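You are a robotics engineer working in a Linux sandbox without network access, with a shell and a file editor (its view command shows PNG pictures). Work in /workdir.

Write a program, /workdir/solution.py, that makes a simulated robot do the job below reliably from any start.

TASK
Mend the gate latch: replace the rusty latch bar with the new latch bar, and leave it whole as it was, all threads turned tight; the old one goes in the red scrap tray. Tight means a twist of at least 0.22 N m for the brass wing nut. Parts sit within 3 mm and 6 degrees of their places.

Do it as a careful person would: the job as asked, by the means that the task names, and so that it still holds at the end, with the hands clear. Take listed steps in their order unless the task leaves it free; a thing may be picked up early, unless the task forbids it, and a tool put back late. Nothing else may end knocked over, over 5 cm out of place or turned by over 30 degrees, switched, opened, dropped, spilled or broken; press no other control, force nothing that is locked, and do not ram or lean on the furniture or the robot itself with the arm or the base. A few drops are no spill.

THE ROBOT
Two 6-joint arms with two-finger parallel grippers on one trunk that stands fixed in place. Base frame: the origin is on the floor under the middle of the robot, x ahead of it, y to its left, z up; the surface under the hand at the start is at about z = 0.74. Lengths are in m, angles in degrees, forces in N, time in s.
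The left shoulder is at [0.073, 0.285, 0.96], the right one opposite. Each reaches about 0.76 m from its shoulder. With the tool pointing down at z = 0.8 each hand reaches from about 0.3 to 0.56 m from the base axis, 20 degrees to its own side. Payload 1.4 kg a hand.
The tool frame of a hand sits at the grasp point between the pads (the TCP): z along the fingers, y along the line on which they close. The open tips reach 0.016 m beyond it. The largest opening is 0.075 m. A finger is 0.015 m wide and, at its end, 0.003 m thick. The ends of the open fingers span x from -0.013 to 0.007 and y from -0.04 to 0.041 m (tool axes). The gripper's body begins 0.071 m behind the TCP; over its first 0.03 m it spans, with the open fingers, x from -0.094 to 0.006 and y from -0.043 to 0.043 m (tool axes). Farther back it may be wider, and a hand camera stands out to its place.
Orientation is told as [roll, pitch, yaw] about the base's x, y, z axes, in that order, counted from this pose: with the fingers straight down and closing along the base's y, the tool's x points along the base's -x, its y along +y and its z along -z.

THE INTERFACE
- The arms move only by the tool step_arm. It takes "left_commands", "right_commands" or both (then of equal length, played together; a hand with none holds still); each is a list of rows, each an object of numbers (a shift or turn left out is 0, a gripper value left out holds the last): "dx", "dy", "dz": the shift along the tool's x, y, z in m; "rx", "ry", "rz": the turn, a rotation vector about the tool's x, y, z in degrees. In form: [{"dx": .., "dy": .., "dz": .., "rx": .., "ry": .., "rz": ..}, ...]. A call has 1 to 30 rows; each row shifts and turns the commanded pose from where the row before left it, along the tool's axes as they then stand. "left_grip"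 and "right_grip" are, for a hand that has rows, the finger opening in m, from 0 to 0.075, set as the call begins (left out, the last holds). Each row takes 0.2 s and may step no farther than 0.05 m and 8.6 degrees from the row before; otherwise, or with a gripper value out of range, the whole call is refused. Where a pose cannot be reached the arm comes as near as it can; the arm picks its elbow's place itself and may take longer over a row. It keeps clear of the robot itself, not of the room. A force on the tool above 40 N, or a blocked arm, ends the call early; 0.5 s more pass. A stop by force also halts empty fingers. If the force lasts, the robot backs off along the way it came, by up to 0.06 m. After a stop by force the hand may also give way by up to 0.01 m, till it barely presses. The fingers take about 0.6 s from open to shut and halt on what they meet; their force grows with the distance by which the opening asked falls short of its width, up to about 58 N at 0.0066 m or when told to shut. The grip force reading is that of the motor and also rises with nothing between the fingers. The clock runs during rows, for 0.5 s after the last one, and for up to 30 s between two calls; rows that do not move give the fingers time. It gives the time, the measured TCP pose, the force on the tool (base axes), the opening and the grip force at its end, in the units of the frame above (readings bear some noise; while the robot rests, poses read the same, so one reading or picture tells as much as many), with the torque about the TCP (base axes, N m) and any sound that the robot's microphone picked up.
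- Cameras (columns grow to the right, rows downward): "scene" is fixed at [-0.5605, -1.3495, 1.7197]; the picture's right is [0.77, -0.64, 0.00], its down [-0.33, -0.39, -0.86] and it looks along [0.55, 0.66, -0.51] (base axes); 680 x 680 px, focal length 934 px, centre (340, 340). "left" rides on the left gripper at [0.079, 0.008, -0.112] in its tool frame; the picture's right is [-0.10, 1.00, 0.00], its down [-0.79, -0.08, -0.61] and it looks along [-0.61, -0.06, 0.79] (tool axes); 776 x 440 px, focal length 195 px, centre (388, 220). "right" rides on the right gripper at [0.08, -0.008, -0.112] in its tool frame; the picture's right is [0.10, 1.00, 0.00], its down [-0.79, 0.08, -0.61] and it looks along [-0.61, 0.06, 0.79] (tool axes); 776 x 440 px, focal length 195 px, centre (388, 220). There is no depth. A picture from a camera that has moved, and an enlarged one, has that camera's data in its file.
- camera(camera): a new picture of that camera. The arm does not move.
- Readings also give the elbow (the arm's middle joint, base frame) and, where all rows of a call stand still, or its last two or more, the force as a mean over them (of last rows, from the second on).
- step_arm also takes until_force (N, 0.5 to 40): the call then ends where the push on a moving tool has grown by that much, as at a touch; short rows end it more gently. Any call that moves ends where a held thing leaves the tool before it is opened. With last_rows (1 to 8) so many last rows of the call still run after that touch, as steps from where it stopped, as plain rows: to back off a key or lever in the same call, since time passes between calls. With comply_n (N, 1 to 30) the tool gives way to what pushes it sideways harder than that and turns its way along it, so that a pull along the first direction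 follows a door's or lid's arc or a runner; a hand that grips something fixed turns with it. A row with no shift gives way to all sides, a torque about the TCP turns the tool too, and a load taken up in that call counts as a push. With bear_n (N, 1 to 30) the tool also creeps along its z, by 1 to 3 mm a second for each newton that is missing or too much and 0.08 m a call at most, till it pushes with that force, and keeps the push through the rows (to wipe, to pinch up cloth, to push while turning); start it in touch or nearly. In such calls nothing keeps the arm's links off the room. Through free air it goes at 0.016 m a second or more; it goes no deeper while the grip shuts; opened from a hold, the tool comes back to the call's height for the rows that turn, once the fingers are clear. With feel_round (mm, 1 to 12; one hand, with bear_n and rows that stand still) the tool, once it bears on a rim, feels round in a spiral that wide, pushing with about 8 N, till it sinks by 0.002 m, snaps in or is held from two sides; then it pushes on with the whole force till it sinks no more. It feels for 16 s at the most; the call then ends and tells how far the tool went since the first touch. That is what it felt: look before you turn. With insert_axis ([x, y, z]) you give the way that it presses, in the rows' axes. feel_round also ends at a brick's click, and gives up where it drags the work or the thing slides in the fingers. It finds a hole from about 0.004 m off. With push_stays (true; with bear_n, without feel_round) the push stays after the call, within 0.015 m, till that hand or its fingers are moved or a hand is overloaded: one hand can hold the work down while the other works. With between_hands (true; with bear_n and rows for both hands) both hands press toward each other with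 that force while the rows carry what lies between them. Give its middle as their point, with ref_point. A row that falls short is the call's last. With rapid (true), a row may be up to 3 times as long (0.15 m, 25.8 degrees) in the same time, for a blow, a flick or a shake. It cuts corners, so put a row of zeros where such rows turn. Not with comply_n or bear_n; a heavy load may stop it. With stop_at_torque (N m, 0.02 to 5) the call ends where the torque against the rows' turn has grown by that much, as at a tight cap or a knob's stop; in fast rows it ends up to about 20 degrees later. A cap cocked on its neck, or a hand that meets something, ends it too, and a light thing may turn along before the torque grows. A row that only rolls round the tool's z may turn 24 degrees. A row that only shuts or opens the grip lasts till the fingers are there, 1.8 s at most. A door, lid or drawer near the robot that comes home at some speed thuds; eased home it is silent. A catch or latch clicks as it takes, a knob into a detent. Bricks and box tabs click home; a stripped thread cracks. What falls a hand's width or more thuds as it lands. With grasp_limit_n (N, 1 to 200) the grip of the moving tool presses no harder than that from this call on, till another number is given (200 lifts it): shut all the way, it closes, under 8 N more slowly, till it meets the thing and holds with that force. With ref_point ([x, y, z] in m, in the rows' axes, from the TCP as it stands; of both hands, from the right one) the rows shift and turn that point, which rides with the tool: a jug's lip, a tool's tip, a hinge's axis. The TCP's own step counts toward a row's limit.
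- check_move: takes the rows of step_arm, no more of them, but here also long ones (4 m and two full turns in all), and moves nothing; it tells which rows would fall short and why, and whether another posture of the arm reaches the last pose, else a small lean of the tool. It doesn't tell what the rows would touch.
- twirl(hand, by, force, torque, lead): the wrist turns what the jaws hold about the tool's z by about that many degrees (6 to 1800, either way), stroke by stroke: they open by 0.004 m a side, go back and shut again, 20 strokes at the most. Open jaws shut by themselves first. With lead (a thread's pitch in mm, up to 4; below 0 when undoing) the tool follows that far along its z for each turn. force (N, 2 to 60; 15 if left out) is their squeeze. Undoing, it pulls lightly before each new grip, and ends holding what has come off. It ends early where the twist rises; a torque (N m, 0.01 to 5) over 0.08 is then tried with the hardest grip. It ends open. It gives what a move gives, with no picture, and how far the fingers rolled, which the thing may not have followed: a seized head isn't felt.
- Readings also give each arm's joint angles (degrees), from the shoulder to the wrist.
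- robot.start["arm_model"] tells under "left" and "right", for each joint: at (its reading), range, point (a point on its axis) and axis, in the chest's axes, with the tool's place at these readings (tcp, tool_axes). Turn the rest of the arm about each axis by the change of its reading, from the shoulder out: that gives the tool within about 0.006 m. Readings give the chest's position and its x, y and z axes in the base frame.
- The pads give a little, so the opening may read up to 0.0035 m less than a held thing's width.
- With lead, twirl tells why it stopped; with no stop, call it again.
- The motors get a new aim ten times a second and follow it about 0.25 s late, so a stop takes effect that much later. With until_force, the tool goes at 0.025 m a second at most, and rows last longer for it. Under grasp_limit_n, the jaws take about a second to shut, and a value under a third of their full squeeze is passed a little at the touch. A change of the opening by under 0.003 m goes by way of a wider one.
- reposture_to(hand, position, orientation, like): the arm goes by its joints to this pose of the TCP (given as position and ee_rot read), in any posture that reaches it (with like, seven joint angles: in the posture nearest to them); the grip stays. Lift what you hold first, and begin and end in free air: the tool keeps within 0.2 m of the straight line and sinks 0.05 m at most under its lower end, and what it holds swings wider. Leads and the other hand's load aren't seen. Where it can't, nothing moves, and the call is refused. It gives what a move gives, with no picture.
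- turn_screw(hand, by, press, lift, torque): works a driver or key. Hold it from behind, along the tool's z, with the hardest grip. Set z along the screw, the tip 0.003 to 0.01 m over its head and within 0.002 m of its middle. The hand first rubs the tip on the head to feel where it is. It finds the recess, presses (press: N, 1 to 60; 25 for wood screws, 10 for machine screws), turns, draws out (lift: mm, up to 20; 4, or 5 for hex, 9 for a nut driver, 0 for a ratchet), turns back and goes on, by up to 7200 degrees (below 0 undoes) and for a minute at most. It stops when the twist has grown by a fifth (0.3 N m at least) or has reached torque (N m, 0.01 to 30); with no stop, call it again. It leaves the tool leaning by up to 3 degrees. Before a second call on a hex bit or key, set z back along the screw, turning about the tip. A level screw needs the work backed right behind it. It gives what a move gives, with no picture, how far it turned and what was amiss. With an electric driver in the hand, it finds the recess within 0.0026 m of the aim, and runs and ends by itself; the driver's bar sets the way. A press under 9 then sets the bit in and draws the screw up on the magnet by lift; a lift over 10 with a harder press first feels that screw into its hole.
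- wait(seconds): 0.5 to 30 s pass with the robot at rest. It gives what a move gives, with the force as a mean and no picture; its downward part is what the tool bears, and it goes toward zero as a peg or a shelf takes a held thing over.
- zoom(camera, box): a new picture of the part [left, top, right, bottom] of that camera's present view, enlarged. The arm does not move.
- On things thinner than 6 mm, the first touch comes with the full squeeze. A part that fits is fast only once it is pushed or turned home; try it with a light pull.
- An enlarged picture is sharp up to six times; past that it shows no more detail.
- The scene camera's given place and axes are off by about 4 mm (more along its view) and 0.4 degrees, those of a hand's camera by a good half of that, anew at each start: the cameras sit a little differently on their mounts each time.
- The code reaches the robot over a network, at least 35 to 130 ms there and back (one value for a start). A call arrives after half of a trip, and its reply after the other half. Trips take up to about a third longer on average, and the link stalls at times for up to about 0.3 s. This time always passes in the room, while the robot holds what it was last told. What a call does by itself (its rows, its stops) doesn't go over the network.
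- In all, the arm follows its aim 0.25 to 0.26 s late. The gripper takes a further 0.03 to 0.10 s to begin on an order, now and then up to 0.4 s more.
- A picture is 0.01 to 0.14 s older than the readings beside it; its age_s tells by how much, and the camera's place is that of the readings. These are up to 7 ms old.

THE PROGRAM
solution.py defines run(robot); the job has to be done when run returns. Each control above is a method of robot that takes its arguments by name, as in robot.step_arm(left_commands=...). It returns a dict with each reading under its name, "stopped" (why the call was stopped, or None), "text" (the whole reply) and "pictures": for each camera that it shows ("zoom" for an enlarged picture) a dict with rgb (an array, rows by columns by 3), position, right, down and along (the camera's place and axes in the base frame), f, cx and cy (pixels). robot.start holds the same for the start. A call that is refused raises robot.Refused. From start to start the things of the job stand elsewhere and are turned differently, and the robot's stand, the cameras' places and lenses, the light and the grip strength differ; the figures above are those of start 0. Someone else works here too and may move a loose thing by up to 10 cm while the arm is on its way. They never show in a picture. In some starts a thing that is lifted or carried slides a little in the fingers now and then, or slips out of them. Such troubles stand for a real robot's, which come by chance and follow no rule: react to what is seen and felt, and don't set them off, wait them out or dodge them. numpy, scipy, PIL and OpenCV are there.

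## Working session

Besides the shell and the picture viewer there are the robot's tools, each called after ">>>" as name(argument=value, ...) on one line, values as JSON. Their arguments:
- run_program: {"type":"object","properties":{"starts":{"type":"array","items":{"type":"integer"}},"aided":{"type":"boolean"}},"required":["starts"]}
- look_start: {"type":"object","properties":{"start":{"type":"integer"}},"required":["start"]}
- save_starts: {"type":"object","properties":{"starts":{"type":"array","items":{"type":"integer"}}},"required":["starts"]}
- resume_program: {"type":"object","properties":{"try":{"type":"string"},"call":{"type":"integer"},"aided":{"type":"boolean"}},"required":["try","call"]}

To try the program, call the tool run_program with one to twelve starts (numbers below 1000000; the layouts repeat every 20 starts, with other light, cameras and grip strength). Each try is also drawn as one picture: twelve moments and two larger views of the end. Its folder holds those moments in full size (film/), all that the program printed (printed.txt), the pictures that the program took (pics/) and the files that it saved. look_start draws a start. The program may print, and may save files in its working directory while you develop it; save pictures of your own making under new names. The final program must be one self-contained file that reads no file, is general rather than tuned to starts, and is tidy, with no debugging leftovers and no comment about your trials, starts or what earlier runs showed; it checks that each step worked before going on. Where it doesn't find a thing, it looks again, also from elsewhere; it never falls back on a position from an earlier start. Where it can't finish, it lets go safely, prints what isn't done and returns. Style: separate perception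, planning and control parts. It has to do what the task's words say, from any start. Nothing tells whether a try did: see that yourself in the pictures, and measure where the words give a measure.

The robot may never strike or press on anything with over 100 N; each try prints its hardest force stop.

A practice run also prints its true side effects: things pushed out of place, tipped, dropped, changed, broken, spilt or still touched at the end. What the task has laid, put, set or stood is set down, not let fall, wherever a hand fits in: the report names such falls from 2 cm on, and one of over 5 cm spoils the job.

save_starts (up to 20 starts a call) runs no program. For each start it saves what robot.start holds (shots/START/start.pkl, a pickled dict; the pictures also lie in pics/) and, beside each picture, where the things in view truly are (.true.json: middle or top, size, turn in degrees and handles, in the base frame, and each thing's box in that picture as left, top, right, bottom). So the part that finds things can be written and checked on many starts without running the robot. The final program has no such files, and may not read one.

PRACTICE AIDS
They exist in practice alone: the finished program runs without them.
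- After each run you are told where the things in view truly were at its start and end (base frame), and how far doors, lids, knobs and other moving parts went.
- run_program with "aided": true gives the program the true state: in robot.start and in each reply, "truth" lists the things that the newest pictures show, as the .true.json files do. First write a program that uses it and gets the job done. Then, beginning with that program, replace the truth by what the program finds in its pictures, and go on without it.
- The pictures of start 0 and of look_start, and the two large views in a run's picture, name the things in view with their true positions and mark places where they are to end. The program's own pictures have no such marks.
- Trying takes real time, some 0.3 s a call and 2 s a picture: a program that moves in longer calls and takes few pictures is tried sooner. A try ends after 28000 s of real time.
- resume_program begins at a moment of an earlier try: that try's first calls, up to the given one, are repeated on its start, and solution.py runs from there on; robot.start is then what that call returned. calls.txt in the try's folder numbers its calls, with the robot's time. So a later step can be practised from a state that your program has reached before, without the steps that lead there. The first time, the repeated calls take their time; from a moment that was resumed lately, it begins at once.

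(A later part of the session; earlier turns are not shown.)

```bash
cd /workdir && cat src/a_geometry.py src/b_models.py
```

```text
"""Mend the gate latch: swap the rusty bar for the new one and screw the latch together again.

The hand cameras measure every part against a solid model of it. The latch board is the
reference from which each arm learns how far its true pose lies from its readings.
"""
import collections
import contextlib
import itertools
from dataclasses import dataclass

import cv2
import numpy as np
from scipy.spatial import ConvexHull
from scipy.spatial.transform import Rotation

# ======================================================================================
# Geometry: poses are 4 x 4 matrices in metres, angles are in degrees unless told otherwise
# ======================================================================================

MM = 0.001
DEG = np.pi / 180
FINGERS_DOWN = np.diag([-1.0, 1.0, -1.0, 1.0])


def frame(rotation, position):
    pose = np.eye(4)
    pose[:3, :3], pose[:3, 3] = rotation, position
    return pose


def shift(x=0.0, y=0.0, z=0.0):
    return frame(np.eye(3), (x, y, z))


def rodrigues(vector):
    return cv2.Rodrigues(np.array(vector, float))[0]


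def turn(x=0.0, y=0.0, z=0.0):
    return frame(rodrigues(np.array([x, y, z]) * DEG), 0.0)


def planar(x, y, z, yaw):
    return shift(x, y, z) @ turn(z=yaw)


def inverse(pose):
    return frame(pose[:3, :3].T, -pose[:3, :3].T @ pose[:3, 3])


def apply(pose, points):
    """Carry points by a pose, or a list of points by each of a stack of poses."""
    origin = pose[:3, 3] if pose.ndim == 2 else pose[:, None, :3, 3]
    return np.asarray(points, float) @ np.swapaxes(pose[..., :3, :3], -1, -2) + origin


def raised(pose, height):
    return shift(z=height) @ pose


def from_vector(vector):
    """The pose for a shift and a rotation vector in radians."""
    return frame(rodrigues(vector[3:]), vector[:3])


def to_vector(pose):
    return np.r_[pose[:3, 3], Rotation.from_matrix(pose[:3, :3]).as_rotvec()]


def difference(goal, pose):
    """Shift and rotation vector, in the outer frame's axes, that take pose to goal."""
    rotation = Rotation.from_matrix(goal[..., :3, :3] @ np.swapaxes(pose[..., :3, :3], -1, -2))
    return np.concatenate([goal[..., :3, 3] - pose[..., :3, 3], rotation.as_rotvec()], axis=-1)


def apart(one, two, points=((0.0, 0.0, 0.0),)):
    """The farthest that any of a body's points lies apart in two poses."""
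    return np.linalg.norm(apply(one, points) - apply(two, points), axis=-1).max()


def displaced(pose, vector):
    return frame(rodrigues(vector[3:]) @ pose[:3, :3], pose[:3, 3] + vector[:3])


def yaw_of(pose):
    return np.arctan2(pose[1, 0] - pose[0, 1], pose[0, 0] + pose[1, 1]) / DEG


def tilt_of(pose):
    return np.arccos(np.clip(pose[2, 2], -1, 1)) / DEG


def wrap(angle, period=360.0):
    return (angle + period / 2) % period - period / 2


def unit(vectors):
    return vectors / (np.linalg.norm(vectors, axis=-1, keepdims=True) + 1e-12)


def orthonormal(matrix):
    left, _, right = np.linalg.svd(matrix)
    return left @ right


def spread(across, height, tilt, yaw):
    """Standard deviations of a pose, given in millimetres and degrees."""
    return np.array([across * MM, across * MM, height * MM, tilt * DEG, tilt * DEG, yaw * DEG])


def box_distance(points, low, high):
    return np.linalg.norm(points - np.clip(points, low, high), axis=-1)


def scattered(points, count):
    """So many of the points, as far from each other as may be."""
    chosen, gaps = [], np.linalg.norm(points - points.mean(axis=0), axis=1)
    for _ in range(count):
        chosen.append(points[gaps.argmax()])
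        gaps = np.minimum(gaps, np.linalg.norm(points - chosen[-1], axis=1))
    return np.array(chosen)


class Solid:
    """A rigid body made of convex pieces (corners in mm), with points along its edges.

    rims lists the mouths of its bores as (x, y, z, radius, facing up or down), and creases
    tells how many of the two creases of a bevel show in a picture."""

    def __init__(self, pieces, rims=(), spacing=2.0, creases=0):
        self.corners = [np.asarray(piece, float) * MM for piece in pieces]
        hulls = [ConvexHull(corners) for corners in self.corners]
        self.planes = [np.unique(hull.equations.round(7), axis=0) for hull in hulls]
        samples = np.array([s for hull in hulls for s in self._edges(hull, spacing * MM)])
        point, _, one, two = samples.transpose(1, 0, 2)
        probes = (one + two, one - two, two - one)
        filled = np.sum([self.distance(point + 0.1 * MM * unit(p)) < 0 for p in probes], axis=0)
        samples = list(samples[filled % 2 == 0]) + [s for rim in rims for s in self._rim(*rim)]
        self.points, self.tangents, self.face_a, self.face_b = np.array(samples).transpose(1, 0, 2)
        outer = np.minimum(np.abs(self.face_a[:, 2]), np.abs(self.face_b[:, 2])) < 0.1
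        bend = np.sum(self.face_a * self.face_b, axis=1)
        self.sharp = bend < np.where(creases + outer >= 2, 0.75, 0.5)
        self.extremes = scattered(self.points, 40)
        self.low, self.high = self.points.min(axis=0), self.points.max(axis=0)
        self.middle = (self.low + self.high) / 2

    @staticmethod
    def _edges(hull, spacing):
        for face, neighbours in enumerate(hull.neighbors):
            for corner, other in enumerate(neighbours):
                one, two = hull.equations[face, :3], hull.equations[other, :3]
                if other > face and one @ two < 0.9995:
                    start, end = hull.points[np.delete(hull.simplices[face], corner)]
                    count = max(1, round(np.linalg.norm(end - start) / spacing))
                    for share in (np.arange(count) + 0.5) / count:
                        yield start + share * (end - start), unit(end - start), one, two

    @staticmethod
    def _rim(x, y, z, radius, facing):
        for cos, sin in circle(1.0, count=24):
            point = np.array([x + radius * cos, y + radius * sin, z]) * MM
            yield np.array([point, (-sin, cos, 0), (0, 0, facing), (-cos, -sin, 0)])

    def distance(self, points):
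        """How far points lie outside the body, at the least; negative inside it."""
        return np.min([(points @ p[:, :3].T + p[:, 3]).max(axis=-1) for p in self.planes], axis=0)

    def hides(self, eye, points, margin=-0.05 * MM):
        """Which points lie behind the body, grown by margin, as seen from eye."""
        hidden = np.zeros(len(points), bool)
        rays = points - eye
        directions = unit(rays)
        for corners, planes in zip(self.corners, self.planes):
            middle = corners.mean(axis=0) - eye
            radius = np.linalg.norm(corners - eye - middle, axis=1).max() + abs(margin)
            near = np.flatnonzero(middle @ middle - (directions @ middle) ** 2 < radius ** 2)
            slope = rays[near] @ planes[:, :3].T + 1e-15
            crossing = (margin - planes[:, :3] @ eye - planes[:, 3]) / slope
            enters = np.where(slope < 0, crossing, 0.0).max(axis=1)
            leaves = np.where(slope > 0, crossing, 1.0).min(axis=1)
            hidden[near[enters < leaves]] = True
        return hidden

    def visible_edges(self, eye):
        """Indices of the points on contours and sharp creases that can be seen from eye."""
        sight = eye - self.points
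        front_a = np.sum(sight * self.face_a, axis=1) > 0
        front_b = np.sum(sight * self.face_b, axis=1) > 0
        index = np.flatnonzero((front_a != front_b) | (front_a & self.sharp))
        return index[~self.hides(eye, self.points[index])]


def circle(radius, x=0.0, y=0.0, count=32):
    angle = np.arange(count) * 2 * np.pi / count
    return np.c_[x + radius * np.cos(angle), y + radius * np.sin(angle)]


def mirrored(half):
    """The outline, symmetric about the x axis, of which half is the upper side."""
    return np.array(list(half) + [(x, -y) for x, y in reversed(half) if y], float)


def inset(outline, distance):
    sides = unit(np.roll(outline, -1, axis=0) - outline)
    inward = np.c_[-sides[:, 1], sides[:, 0]]
    inward *= np.sign(inward[0] @ (np.mean(outline, axis=0) - outline[0]))
    previous = np.roll(inward, 1, axis=0)
    mitre = (inward + previous) / (1 + np.sum(inward * previous, axis=1))[:, None]
    return outline + distance * mitre


def prism(outline, bottom, top, bevel=0.0):
    levels = [(outline, bottom + bevel), (outline, top - bevel)]
    if bevel:
        levels += [(inset(np.array(outline, float), bevel), z) for z in (bottom, top)]
    return [(x, y, z) for ring, z in levels for x, y in ring]


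def lathe(profile, x=0.0, y=0.0):
    """A round piece about an upright axis, from (radius, height) pairs."""
    return [(u, v, z) for radius, z in profile for u, v in circle(radius, x, y)]


def block(x0, x1, y0, y1, z0, z1):
    return list(itertools.product((x0, x1), (y0, y1), (z0, z1)))
# ======================================================================================
# The things of the job. Each has its origin in its underside, with z up
# ======================================================================================

TABLE = 0.74
WOOD = 28 * MM
STUD_TOP = 63.4 * MM
STUDS = {"pivot": (-125, 0), "near": (55, -34), "far": (55, 34)}
KNOB = np.array([100, 0, 27]) * MM
TRAY_FLOOR = 4 * MM
PITCH = 1.25 * MM
FINGERTIP = 16 * MM
LEANS = (0, -8, 8, -16, 16, -24, 24, -32, 32)
SIDELONG = [side * lean for lean in range(40, 125, 7) for side in (-1, 1)]


def on_table(pose):
    return planar(*pose[:2, 3], TABLE, yaw_of(pose))


def board_model():
    pieces = [prism(mirrored([(-164.9, 64.8), (164.9, 64.8)]), 0.6, 27.2, 0.9),
              prism(mirrored([(-158, 0), (-140, 26), (23, 26)]), 28, 30.9, 0.6),
              prism(mirrored([(19.9, 26), (40.1, 52), (70, 52), (110.1, 0)]), 28, 30.9, 0.6)]
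    for name, (x, y) in STUDS.items():
        post = 37 if name == "pivot" else 46
        pieces += [prism(circle(10.9, x, y), 30.9, post),
                   lathe([(4, post), (4, 62.6), (3.2, STUD_TOP / MM)], x, y)]
    return Solid(pieces, spacing=4)


def bar_model():
    return Solid([prism(circle(15), 0, 8),
                  prism(mirrored([(8, 10.9), (241, 10.9), (245, 6.9)]), 0, 8, 0.6),
                  prism(circle(7, 100), 8, 18.7),
                  lathe([(7, 18.4), (11, 19.9), (11, 32), (5.9, 37)], 100)],
                 [(0, 0, 8, 4.35, 1)], spacing=7, creases=1)


def rosette_model():
    lobes = np.add.outer(np.arange(8) * 45, [-4, 4]).ravel() * DEG
    return Solid([prism(19.5 * np.c_[np.cos(lobes), np.sin(lobes)], 0, 8, 0.8)],
                 [(0, 0, 8, 4.35, 1)], creases=2)


def strap_model():
    ends = [prism(circle(13.04, 0, y), 0, 8) for y in (-34, 34)]
    return Solid(ends + [prism(mirrored([(-8.95, 28), (8.95, 28)]), 0, 8, 0.6)],
                 [(0, y, 8, 4.35, 1) for y in (-34, 34)])


def nut_model():
    wing = [(7, 2.5), (13.75, 5.25), (17.85, 12), (16.7, 20), (12.2, 20.85), (6.5, 10.1)]
    wings = [[(side * x, y, z) for x, z, y in prism(wing, -2.06, 2.06, 0.4)] for side in (-1, 1)]
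    return Solid([prism(circle(8.55), 0, 11.2)] + wings,
                 [(0, 0, 11.2, 4.15, 1), (0, 0, 0, 4.15, -1)], spacing=1.5)


def leaflet_model():
    return Solid([[(x, y + back, z) for x in (-210, 210) for y, z in ((-55, 0), (17, 297))
                   for back in (0, 2)]], spacing=6)


def leaflet_border(margin):
    """Points along the upper part of the leaflet's outline, so far outside it."""
    sides = [(side * (210 + margin), z) for side in (-1, 1) for z in range(80, 290, 25)]
    top = [(x, 297 + margin) for x in range(-195, 196, 39)]
    return [(x, 0.242 * z - 55, z) for x, z in sides + top]


def tray_border(margin):
    """Points along the tray's rim, so far outside it."""
    half = [(x, 55 + margin) for x in range(-120, 121, 60)] + [(150 + margin, y) for y in (-25, 25)]
    return [(side * x, side * y, 22) for x, y in half for side in (-1, 1)]


@dataclass(eq=False)
class Grasp:
    """The tool's pose in a part's frame, the part's width there, and how little it is liked."""

    pose: np.ndarray
    width: float
    dislike: float = 0.0

    @property
    def opening(self):
        return min(self.width + 15 * MM, 47 * MM)


def tool_at(point, yaw, lean):
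    """The tool's pose with the fingertips down at point (mm); it leans about its closing line."""
    clear = 4 * abs(np.cos(lean * DEG)) + 6 * abs(np.sin(lean * DEG))
    return (shift(*np.add(point, (0, 0, clear)) * MM) @ turn(z=yaw) @ turn(y=lean)
            @ FINGERS_DOWN @ shift(1.5 * MM, 0, 4 * MM - FINGERTIP))


def grasps_at(point, yaws, width, dislike=0.0, leans=LEANS):
    return [Grasp(tool_at(point, yaw, lean), width * MM, dislike) for yaw in yaws for lean in leans]


def nut_grasp(yaw, lean):
    """A wing nut is held by the hub at a yaw of 0 and by the tips of its wings at 90."""
    by_hub = abs(wrap(yaw, 180)) < 45
    return Grasp(tool_at((0, 0, 3), yaw, lean), (17 if by_hub else 35.7) * MM, 0.5 * by_hub)


@dataclass(eq=False)
class Kind:
    """What a thing looks like and, for a part, how it is taken. Lengths are in mm here."""

    solid: Solid
    paint: list                  # its usual colour, and then any that it takes on in the shade
    spots: list                  # points that show that colour
    coarseness: float            # the step in which it is sought
    beside: list = ()            # for each spot, a point that does not show the colour
    least_seen: float = 0.5      # the share of its edges that has to be in view to know it by
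    symmetry: int = 360
    yaws: tuple = None           # the range of its yaw, if it cannot be turned just anyhow
    rests: tuple = ((0, 0),)     # the ways it can lie, as its roll and the height of its origin
    holes: tuple = ((0, 0, 0),)
    grasps: list = ()
    weight: float = 0


# A colour is given by ranges of log red/green, log green/blue and log brightness; the table is 0.
TAN = [((0.05, 0.14), (0.08, 0.22), (-1.1, 0.1))]
RUST = [((0.22, 0.6), (0.1, 0.45), (-1.8, 0.1))]
IRON = [((-0.08, 0.02), (-0.16, -0.035), (-2.2, 0.1)), ((-0.08, 0.03), (-0.1, 0.04), (-2.3, -1.1))]
BRASS = [((0.0, 0.45), (0.45, 2.5), (-2.2, 0.4))]
RED = [((0.35, 1.5), (-0.1, 0.3), (-2.0, 0.1))]
PAPER = [((-0.05, 0.05), (-0.06, 0.08), (-0.4, 0.4))]
WELL_LIT = [((-3, 3), (-3, 3), (-1.3, 3))]

BOARD = Kind(board_model(), TAN,
             [(x, y, 28) for x in (-140, -80, -20, 110, 145) for y in (-50, 52)], 8)
TRAY = Kind(Solid([block(-150, 150, -54.5, 54.5, 0, 29)], spacing=5), RED,
            tray_border(-12), 8, tray_border(22), least_seen=0.4, symmetry=180)
TRAY_WALLS = Solid([np.multiply(wall, (side, side, 1)) for side in (-1, 1) for wall in
                    (block(-145, 145, 50, 55, 0, 30), block(145, 150, -55, 55, 0, 30))], spacing=20)
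LEAFLET = Kind(leaflet_model(), PAPER, leaflet_border(-12), 8, leaflet_border(12),
               least_seen=0.18, yaws=(-112, -68))
BAR_GRASPS = [grasp for yaw in range(0, 360, 15)
              for grasp in grasps_at((100, 0, 13), [yaw], 22, np.cos(yaw * DEG) ** 2)]
NEW_BAR, RUSTY_BAR = (
    Kind(bar_model(), paint, [(x, 0, 7) for x in (12, 40, 70, 100, 140, 170, 200, 235)], 5,
         rests=((0, 0), (95, 13), (-95, 13)), weight=4.0,
         grasps=BAR_GRASPS + grasps_at((100, 0, 20), (90, 270), 22, 1.0, SIDELONG))
    for paint in (IRON, RUST))
ROSETTE = Kind(rosette_model(), IRON, [(x, y, 7) for x, y in circle(12, count=8)], 2.5,
               symmetry=45, weight=0.6, grasps=grasps_at((0, 0, 1.5), np.arange(22.5, 360, 45), 36))
STRAP = Kind(strap_model(), IRON, [(0, y, 7) for y in (-43, -24, -8, 8, 24, 43)], 3,
             symmetry=180, weight=1.1, holes=((0, -34, 0), (0, 34, 0)),
             grasps=[grasp for y, width in ((0, 18), (-12, 18), (12, 18), (-34, 26), (34, 26))
                     for grasp in grasps_at((0, y, 1.5), (90, 270), width, abs(y) / 5)])
NUT = Kind(nut_model(), BRASS, [(-13, 0, 13), (13, 0, 13), (0, -6, 6), (0, 6, 6)], 2,
           symmetry=180, rests=((0, 0), (90, 8.5), (123, 13.3)), weight=0.25,
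           grasps=[nut_grasp(yaw, lean) for yaw in range(0, 360, 90) for lean in LEANS]
           + grasps_at((0, 0, 5), (90, 270), 35.7, 1.0, SIDELONG)
           + [grasp for x in (-13, 13) for grasp in grasps_at((x, 0, 12), (0, 180), 4.1, 4.0)])


@dataclass(eq=False)
class Thing:
    """One thing in the room: where it was last seen, and its seat in the board's frame."""

    name: str
    kind: Kind
    seat: np.ndarray = None
    pose: np.ndarray = None

    @property
    def middle(self):
        return apply(self.pose, self.kind.solid.middle)


# ======================================================================================
# The robot's body
# ======================================================================================


def finger_model(side):
    levels = [[(5.1, 0, 15), (-6.3, 0, 15), (6.0, 2.45, 15), (-6.3, 2, 15)],
              [(5.9, 0.65, -11.4), (-29.5, 0.65, -11.4), (5.3, 7.75, -11.4), (-29.5, 3, -11.4)],
              [(5.4, 3.9, -57.5), (-45.8, 3.9, -57.5), (6.0, 26.2, -57.5), (-45.8, 5, -57.5)]]
    return Solid([np.array(a + b) * (1, side, 1) for a, b in zip(levels, levels[1:])], spacing=1)


def finger_skin(heights):
    """Points (mm) on the front edge, the back and the rear edge of a finger."""
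    levels = np.array([[(5.4, 26.2, -57.5), (-20, 16, -57.5), (-45.8, 5, -57.5)],
                       [(5.3, 7.8, -11.4), (-12, 5.4, -11.4), (-29.5, 2, -11.4)],
                       [(6.0, 1.5, 16.0), (0, 1.5, 16.0), (-6.0, 1, 16.0)]])
    return np.concatenate([[np.interp(heights, edge[:, 2], values) for values in edge.T]
                           for edge in levels.transpose(1, 0, 2)], axis=1).T


FINGERS = {side: finger_model(side) for side in (-1, 1)}
FINGER_SKIN = np.r_[finger_skin(np.linspace(16, -38.8, 11)), [(-100, 25, -64)]]
SHOULDERS = shift(z=0.96)
SHELF = Solid([block(-100, 163, -437, 437, 793, 855)], spacing=4)
PALM = Solid([block(-94, 8, -65, 65, -66, -54), block(-94, 2, -48, 48, -79, -66),
              prism(circle(34, -44, count=12), -220, -79)])


def on_both_fingers(poses, points, opening):
    """Where some points of a finger, in mm, lie on both fingers for a stack of tool poses."""
    points = np.array(points) * MM + np.reshape(opening, (-1, 1, 1)) * (0, 0.5, 0)
    return apply(poses, np.concatenate([points, points * (1, -1, 1)], axis=1))


class Kinematics:
    """The joint chain of one arm. Joint angles are in radians, one set or a stack of them."""

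    JOINTS = [0, 1, 3, 4, 5, 6]
    LEAST_ELBOW_BEND = 30 * DEG

    def __init__(self, model, chest):
        def listed(key):
            return np.array(model[key], float)[self.JOINTS]

        self.home = listed("at") * DEG
        self.limits = listed("range").T * DEG
        self.limits[0, 2] = self.LEAST_ELBOW_BEND
        self.points = apply(chest, listed("point"))
        self.axes = unit(listed("axis")) @ chest[:3, :3].T
        self.tool = chest @ frame(orthonormal(np.transpose(model["tool_axes"])), model["tcp"])
        self.twists = np.zeros((6, 4, 4))
        self.twists[:, :3, :3] = np.cross(np.eye(3), self.axes[:, None])
        self.twists[:, :3, 3] = np.cross(self.points, self.axes)

    def chain(self, joints):
        """The tool's pose, and a point and the direction of each joint's axis."""
        angles = (joints - self.home)[..., None, None]
        steps = (np.eye(4) + np.sin(angles) * self.twists
                 + (1 - np.cos(angles)) * (self.twists @ self.twists))
        links = np.stack(list(itertools.accumulate(np.moveaxis(steps, -3, 0), np.matmul)), -3)
        points, axes = (np.einsum("...jab,jb->...ja", links[..., :3, :3], vectors)
                        for vectors in (self.points, self.axes))
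        return links[..., 5, :, :] @ self.tool, points + links[..., :3, 3], axes

    def forward(self, joints):
        """The tool's pose, and for each joint the shift and turn that it gives the tool."""
        pose, points, axes = self.chain(joints)
        return pose, np.concatenate([np.cross(axes, pose[..., None, :3, 3] - points), axes], -1)

    def solve(self, goal, joints=None):
        """Joint angles, elbow up or near the given ones, for a pose, and whether they reach it."""
        if joints is None:
            away = goal[..., :2, 3] - self.points[0, :2]
            bearing = np.arctan2(away[..., 1], away[..., 0])
            roll = wrap(bearing - np.arctan2(-goal[..., 0, 1], goal[..., 1, 1]), 2 * np.pi)
            joints = np.stack(np.broadcast_arrays(bearing, 0.5, 1.9, 0.75, np.pi / 2, roll), -1)
        for _ in range(14):
            pose, slopes = self.forward(joints)
            error = difference(goal, pose)
            reached = np.abs(error).max(axis=-1) < 2e-5
            if reached.all():
                break
            normal = slopes @ np.swapaxes(slopes, -1, -2) + 1e-5 * np.eye(6)
            step = np.linalg.solve(normal, slopes @ error[..., None])[..., 0]
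            joints = joints + step / np.maximum(1.0, 2 * np.abs(step).max(axis=-1, keepdims=True))
        return joints, reached

    def balls(self, joints, opening):
        """Centres and radii of balls round camera, hand and wrist for a stack of postures."""
        poses, points, axes = self.chain(joints)
        body = apply(poses, np.array([(88, 0, -122), (-44, 0, -110), (-44, 0, -167)]) * MM)
        wrist = np.stack([body[:, 2] - 73 * MM * axes[:, 4], points[:, 3]], axis=1)
        palm = on_both_fingers(poses, [(-6.6, 43, -75), (-94, 43, -75)], 0.0)
        edge = np.linspace((6, 3, 16), (5.3, 25, -58), 6)
        fingers = on_both_fingers(poses, [*edge, (5.3, 25, -70), (-100, 25, -64)], opening)
        return (np.concatenate([body, wrist, palm, fingers], axis=1),
                np.array([22, 33, 33, 33, 40] + [0] * 20) * MM)
```

```bash
cd /workdir && cat src/f_plan.py
```

```text
# ======================================================================================
# Planning
# ======================================================================================


class Trouble(Exception):
    """A step did not work."""


def hand_angles(pose):
    """Roll, lean and yaw of a tool pose."""
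    (xx, _, _), (yx, _, _), (zx, zy, zz) = np.moveaxis(pose @ FINGERS_DOWN, (-2, -1), (0, 1))[:3, :3]
    return np.stack([np.arctan2(zy, zz), np.arctan2(-zx, np.hypot(xx, yx)),
                     np.arctan2(yx, xx)], axis=-1) / DEG


def hand_pose(position, angles):
    rotation = Rotation.from_euler("xyz", angles, degrees=True).as_matrix()
    return frame(rotation, position) @ FINGERS_DOWN


def interpolate(poses, stride=0.03, swing=6.5):
    """Evenly spaced tool poses after the first; a level load stays level between them."""
    path = []
    for start, end in zip(poses, poses[1:]):
        way, angles = end[:3, 3] - start[:3, 3], hand_angles(start)
        change = hand_angles(end) - angles
        count = int(max(np.linalg.norm(way) / stride, np.linalg.norm(change) / swing)) + 1
        path += [hand_pose(start[:3, 3] + share * way, angles + share * change)
                 for share in np.arange(1, count + 1) / count]
    return path


def crowding(room):
    """The cost of having less than ample room."""
    return 12 * np.maximum(0.0, 1 - room) ** 2


def awkwardness(poses):
    """The cost of having the hand turned and tilted."""
    angles = hand_angles(poses)
    cost = np.sum((angles / (25, 28, 130)) ** 2, axis=-1)
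    return np.where(poses[..., 2, 2] < -0.3, cost, np.inf)


def cheapest(plans):
    return min(plans, key=lambda plan: plan.cost, default=None)


@dataclass
class Transfer:
    """How one arm takes a part and where it puts it."""

    arm: "Arm"
    grasp: Grasp
    target: np.ndarray
    cost: float


@dataclass
class Turning:
    """How one arm works a nut: by strokes of period degrees, between two yaws over the seat."""

    arm: "Arm"
    lean: float
    low: float
    high: float
    period: float
    cost: float


class Planner:
    """Chooses arms, grasps and ways that keep clear of the room and of the robot itself."""

    RESTS = {"left": hand_pose((0.26, 0.32, 0.95), (0, 0, 0)),
             "right": hand_pose((0.24, -0.52, 0.95), (0, 0, -45))}
    LOOKOUTS = [hand_pose((0.28, y, 0.955), (0, 0, yaw))
                for y, yaw in ((-0.15, 0), (-0.35, 25), (0.0, -25))]
    GUARDED_SHELF = (-1, -0.432, 0.793), (0.1336, 0.432, 0.854)
    GUARD = 31 * MM
    HOVER = 32 * MM
    LEAST_ROOM = -0.15
    ROUND_THE_WINGS = 46 * MM

    def __init__(self, scene, arms):
        self.scene, self.arms = scene, arms
        self.active, self.mishaps = arms["right"], []

    def room(self, arm, poses, opening, part=None, in_hand=None):
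        """For each tool pose, the room that is left: 1 is ample and 0 is a touch.

        The fingers may touch part; with in_hand it is carried and has to keep clear as well."""
        poses, scene, kinematics = np.array(poses), self.scene, arm.kinematics
        joints, reached = arm.solve(poses)
        readings = joints - scene.calibration.offset(arm.side)
        low, high = kinematics.limits
        centres, radii = kinematics.balls(joints, opening)
        read_centres, _ = kinematics.balls(readings, opening)
        unguarded = box_distance(read_centres, *self.GUARDED_SHELF) - radii - self.GUARD
        upper_arm = np.linspace(*np.moveaxis(kinematics.chain(joints)[1][:, 1:3], 1, 0), 12, axis=1)
        shares = [np.where(reached, 1.0, -1.0),
                  np.minimum(readings - low, high - readings) / (8 * DEG),
                  (165 - np.abs(hand_angles(poses)[:, 2])) / 5,
                  np.maximum(unguarded / 0.008, unguarded / 0.02),
                  (np.linalg.norm(upper_arm - centres[:, :1], axis=2) - 0.07) / 0.02]
        centres = apply(scene.calibration.stand(arm.side), centres)
        fine = on_both_fingers(poses, FINGER_SKIN, opening)
        fine = np.concatenate([fine, centres[:, :1] - (0, 0, 0.035)], axis=1)
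        shares.append((fine[..., 2] - TABLE + 3 * MM) / (3 * MM))
        if in_hand is not None:
            load = apply(poses @ in_hand, part.kind.solid.extremes)
            fine, centres = (np.concatenate([points, load], axis=1) for points in (fine, centres))
            radii = np.r_[radii, np.zeros(load.shape[1])]
        shares.append((box_distance(centres, SHELF.low, SHELF.high) - radii) / 0.012)
        shares += self._room_round(arm, centres, radii)
        for solid, pose in scene.bodies(part):
            local = apply(inverse(pose), fine)
            gaps = box_distance(local, solid.low, solid.high)
            near = gaps < 3 * MM
            if near.any():
                gaps[near] = solid.distance(local[near])
                shares.append((gaps + MM) / (3 * MM))
        room = np.min([share.reshape(len(poses), -1).min(axis=1) for share in shares], axis=0)
        return np.clip(room, -2, 1)

    def _room_round(self, arm, centres, radii):
        """The room that balls have to the resting arm, the leaflet and the wall behind it."""
        other, = (each for each in self.arms.values() if each is not arm)
        rest, _ = other.kinematics.solve(self.RESTS[other.side][None])
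        joints = other.kinematics.chain(rest[0])[1]
        spine = np.r_[np.linspace(joints[:3], joints[1:4], 6).reshape(-1, 3),
                      other.kinematics.balls(rest, 0.0)[0][0]]
        gaps = np.linalg.norm(centres[..., None, :] - spine, axis=-1).min(axis=-1)
        shares = [(gaps - radii - 0.055) / 0.025]
        leaflet = self.scene.leaflet.pose
        if leaflet is not None:
            face = leaflet @ shift(y=-55 * MM) @ turn(x=-13.6)
            gaps = box_distance(apply(inverse(face), centres), (-0.21, 0, -1), (0.21, 1, 0.306))
            wall = leaflet[0, 3] + 0.075
            shares += [(gaps - radii) / 0.022, (wall - centres[..., 0] - radii) / 0.01]
        return shares

    def drawbacks(self, arm, poses, **sight):
        """The cost of tool poses that give a poor view, or near which things have gone wrong."""
        poses, mishaps = np.array(poses), 0.0
        for side, pose in self.mishaps:
            gaps = difference(pose, poses) / spread(30, 80, 10, 25)
            mishaps += (side == arm.side) * np.exp(-np.sum(gaps ** 2, axis=1))
        return self._shading(arm, poses, **sight) + mishaps ** 2

    def _shading(self, arm, poses, part=None, point=None, width=0.04):
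        """The cost of having the shelf or a bar's knob near the camera's line of sight.

        The camera looks at the fingertips and at part, or else at point and so wide round it."""
        shares = np.linspace(0.1, 0.85, 16)[:, None]
        ends = apply(poses, [(0, 0, FINGERTIP)]) if point is None else point
        eyes = apply(poses, [arm.given_mount[:3, 3]])
        line = eyes + shares * (ends - eyes)
        clear = [box_distance(line, SHELF.low, SHELF.high) / width]
        clear += [(np.linalg.norm(line - apply(bar.pose, KNOB), axis=-1) - 13 * MM) / 0.02
                  for bar in (self.scene.rusty_bar, self.scene.new_bar)
                  if bar is not part and bar.pose is not None and point is None]
        return 0.7 * crowding(np.min(clear / shares.T, axis=(0, 2)).clip(0))

    def _dislike(self, arm):
        return 0.5 * (arm is not self.active)

    def route(self, arm, start, goal, opening, part=None, in_hand=None):
        """Waypoints up, across and down, as low and as straight as there is room, and that room.

        A load that lies partly under the robot's shelf is first drawn out from there."""
        def lifted(pose, level):
            lowest = apply(pose, [(0, 0, FINGERTIP)])[:, 2]
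            if in_hand is not None:
                lowest = np.r_[lowest, apply(pose @ in_hand, part.kind.solid.extremes)[:, 2]]
            return raised(pose, max(0.0, level - lowest.min()))

        def room_along(way):
            poses = np.array(interpolate(way, 0.012, 6))
            return self.room(arm, np.r_[poses, raised(poses, -8 * MM)], opening, part, in_hand).min()

        def worth_of(sidestep):
            aside = shift(*sidestep) @ start
            poses = interpolate([start, aside, raised(aside, 0.08)], 0.008)
            return self.room(arm, poses, opening, part, in_hand).min() - 4 * np.hypot(*sidestep)

        way_out = []
        if in_hand is not None and (start @ in_hand)[2, 3] < TABLE + 0.025:
            start = lifted(start, TABLE + 0.012)
            if worth_of((0, 0)) < 0.8:
                sidesteps = itertools.product(np.arange(6) * 0.02, np.arange(-3, 3) * 0.02)
                way_out = [start, shift(*max(sidesteps, key=worth_of)) @ start]
                start = way_out[-1]
        detours = [None] + sorted(itertools.product((-0.06, -0.03, 0, 0.03, 0.06),
                                                    (-0.12, 0, 0.12), (0.5, 0.15, 0.85)),
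                                  key=lambda detour: np.hypot(*detour[:2]))
        ends = [lifted(pose, TABLE + 0.1) for pose in (start, goal)]
        enough = min(0.95, self.room(arm, ends, opening, part, in_hand).min() - 0.15)
        best = None, -np.inf
        for detour, level in itertools.product(detours, TABLE + np.array([0.078, 0.1, 0.14])):
            way = [lifted(start, level), lifted(goal, level)]
            if detour:
                angles = hand_angles(np.array(way))
                way.insert(1, hand_pose((way[0] + way[1])[:3, 3] / 2 + (*detour[:2], 0),
                                        angles[0] + detour[2] * (angles[1] - angles[0])))
            best = max(best, (way_out + way, room_along(way)), key=lambda entry: entry[1])
            if best[1] >= enough:
                break
        return best

    def vantage(self, point, arms=None, yaw=0.0, height=0.9):
        """An arm, and a pose from which it overlooks a point; without room, it stays."""
        choices = []
        changes = np.array(list(itertools.product(np.arange(-8, 5) * 0.025, np.arange(-3, 4) * 0.05,
                                                  (0, -12, -24), {0.0, -yaw})))
        for arm in arms or self.arms.values():
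            poses = [hand_pose((point[0] + x, point[1] + y, height), (0, lean, yaw + twist))
                     for x, y, lean, twist in changes]
            off_aim = changes - np.outer(changes[:, 2], (0.003, 0, 0, 0))
            costs = (np.sum((off_aim / (0.08, 0.12, 30, 60)) ** 2, axis=1) + self._dislike(arm)
                     + self.drawbacks(arm, poses, point=point, width=0.08))
            room = self.room(arm, poses, 0.075)
            costs = np.where(room > 0, costs + 3 * crowding(room), np.inf)
            choices.append((costs.min(), arm, poses[costs.argmin()]))
        cost, arm, pose = min(choices, key=lambda choice: choice[0])
        return arm, pose if cost < np.inf else arm.aim

    def turning(self, nut):
        """The best way to work a nut on its stud."""
        seat, plans = self.scene.seat(nut), []
        yaws = np.arange(-160, 161, 4) - yaw_of(seat)
        for arm, lean in itertools.product(self.arms.values(), LEANS):
            poses = np.array([seat @ nut_grasp(yaw, lean).pose for yaw in yaws])
            room = np.minimum(*(self.room(arm, raised(poses, height), self.ROUND_THE_WINGS, nut)
                                for height in (0.0, 12 * MM)))
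            drawbacks = self.drawbacks(arm, poses)
            for period, extra in ((180, 0.0), (90, 2.5)):
                count = period // 4 + 3
                for first in range(len(yaws) - count):
                    window = slice(first, first + count)
                    middle = yaws[window].mean() + yaw_of(seat)
                    cost = (crowding(room[window].min()) + self._dislike(arm) + extra
                            + drawbacks[window].max() + (lean / 20) ** 2 + (middle / 150) ** 2)
                    if room[window].min() > self.LEAST_ROOM:
                        plans.append(Turning(arm, lean, *yaws[window][[0, -1]], period, cost))
        return cheapest(plans)

    def cramped(self, nut):
        """Whether a nut is too near the robot's own shelf to be turned well."""
        if self.scene.seat(nut)[0, 3] > SHELF.high[0] + 0.06:
            return False
        plan = self.turning(nut)
        return not plan or plan.cost > 6

    def transfer(self, part, targets, arms=None, grasps=None):
        """The best way to bring a part to one of some targets, each given with a cost."""
        plans = [plan for arm in arms or self.arms.values()
                 for plan in self._transfers(arm, part, targets, grasps or part.kind.grasps)]
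        plans = sorted(plans, key=lambda plan: plan.cost)[:8]
        for count, plan in enumerate(plans, 1):
            tool = plan.grasp.pose
            _, room = self.route(plan.arm, part.pose @ tool, plan.target @ tool, plan.grasp.width,
                                 part, inverse(tool))
            plan.cost += 0.5 * crowding(room)
            if room > 0.6:
                return cheapest(plans[:count])
        return cheapest(plans)

    def _transfers(self, arm, part, targets, grasps):
        """Ways for one arm that have room at both ends; the most promising are tried first."""
        if not targets:
            return []
        tools = np.array([grasp.pose for grasp in grasps])
        goals, extras = (np.array(column) for column in zip(*targets))
        taking = self._dislike(arm) + np.array([grasp.dislike for grasp in grasps])
        if arm.held is not part:
            taking += awkwardness(part.pose @ tools)
            taking += self._handling(arm, part, part.pose @ tools, grasps, beside=None)
        passing = apply(goals, part.kind.solid.extremes)
        passing[..., 2] = SHELF.low[2]
        extras = extras + crowding(box_distance(passing, SHELF.low, SHELF.high).min(axis=1) / 0.012)
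        least = taking + extras[:, None] + awkwardness(goals[:, None] @ tools)
        order, plans = np.argsort(least, axis=None)[:min(1500, np.isfinite(least).sum())], []
        for first in range(0, len(order), 100):
            where, how = np.unravel_index(order[first:first + 100], least.shape)
            if plans and cheapest(plans).cost <= least[where[0], how[0]]:
                break
            chosen = [grasps[index] for index in how]
            costs = self._handling(arm, part, goals[where] @ tools[how], chosen, beside=part)
            plans += [Transfer(arm, grasp, goal, cost) for grasp, goal, cost
                      in zip(chosen, goals[where], costs + least[where, how]) if cost < np.inf]
        return plans

    def _handling(self, arm, part, poses, grasps, beside):
        """The cost of gripping a part at some tool poses, and of coming or going with open hand.

        The open fingers have to keep clear of everything but beside."""
        shut, opened = np.transpose([(grasp.width, grasp.opening) for grasp in grasps])
        room = np.min([self.room(arm, poses, shut, part)]
                      + [self.room(arm, raised(poses, height), opened, beside)
                         for height in np.linspace(0, self.HOVER, 4)], axis=0)
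        cost = crowding(room) + self.drawbacks(arm, poses, part=part)
        return np.where(room > self.LEAST_ROOM, cost, np.inf)

    def spots(self, part):
        """Where a part may be laid aside: on the board's wood or, a bar, on the table beside it."""
        if part.kind is STRAP:
            spots = [(146, 0, 0), (146, 0, 180), *itertools.product((-110, -40), (-48, 48), (-90, 90))]
        elif part.kind in (NUT, ROSETTE):
            yaws = range(0, 360, 30 if part.kind is NUT else 45)
            spots = itertools.product((-140, -75, -10), (-48, 48), yaws)
        else:
            x, y = self.scene.tray.pose[0, 3], self.scene.board.pose[1, 3]
            return [planar(x + ahead, y - aside, TABLE, yaw) @ shift(-0.1) for ahead in (-0.04, 0.01)
                    for aside in (0.22, 0.28, 0.34) for yaw in range(0, 360, 30)]
        return [self.scene.board.pose @ planar(x * MM, y * MM, WOOD, yaw) for x, y, yaw in spots]

    def lies_aside(self, part):
        return tilt_of(part.pose) < 20 and min(apart(s, part.pose) for s in self.spots(part)) < 0.012

    def free_spots(self, part):
        """The spots where nothing else lies: best near the part's seat, but not by the rosette's."""
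        scene, outline, spots = self.scene, part.kind.solid.extremes, []
        taken = np.concatenate([apply(other.pose, other.kind.solid.extremes)
                                for other in scene.parts if other is not part])
        taken = taken[taken[:, 2] < TABLE + WOOD + 6 * MM]
        for spot in self.spots(part):
            gap = np.linalg.norm(apply(spot, outline)[:, None] - taken, axis=2).min(initial=1)
            if gap > 0.02 and scene.clearance(part, raised(spot, 6 * MM)) > 3 * MM:
                by_rosette = apart(spot, scene.seat(scene.rosette)) < 0.06
                spots.append((spot, 2 * apart(spot, scene.seat(part)) + by_rosette))
        return spots

    def tray_spots(self, bar):
        """Poses for a bar lengthwise on the tray's floor."""
        places = itertools.product((0.0, -0.009, 0.009), (0.0, -0.015, 0.015), (0, 180))
        return [(self.scene.tray.pose @ planar(x, y, TRAY_FLOOR, yaw)
                 @ shift(-bar.kind.solid.middle[0]), 30 * np.hypot(x, y)) for x, y, yaw in places]

    def righting_spots(self, part):
        """Poses for a part that lies on its side: upright, or so nearly that it tips upright.

        Failing that it is laid on its side again, with its top toward the robot."""
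        targets, rolls = [], (0, 15, -15, 30, -30, 90, -90)
        for (spot, cost), roll in itertools.product(self.free_spots(part), rolls):
            pose = spot @ turn(x=roll)
            pose = raised(pose, spot[2, 3] - apply(pose, part.kind.solid.points)[:, 2].min())
            cost += abs(roll) / 20 if abs(roll) < 45 else 16 + 2 * pose[0, 2]
            targets.append((pose, cost))
        return targets

    def relay_spots(self, part, onward):
        """Some free spots that a part can be brought to, from which onward() finds a transfer."""
        actual, spots, targets = part.pose, self.free_spots(part), []
        if self.transfer(part, spots):
            for part.pose, cost in spots[::1 + 4 * (len(spots) > 24)]:
                if plan := onward():
                    targets.append((part.pose, cost + 0.3 * plan.cost))
        part.pose = actual
        return targets
```

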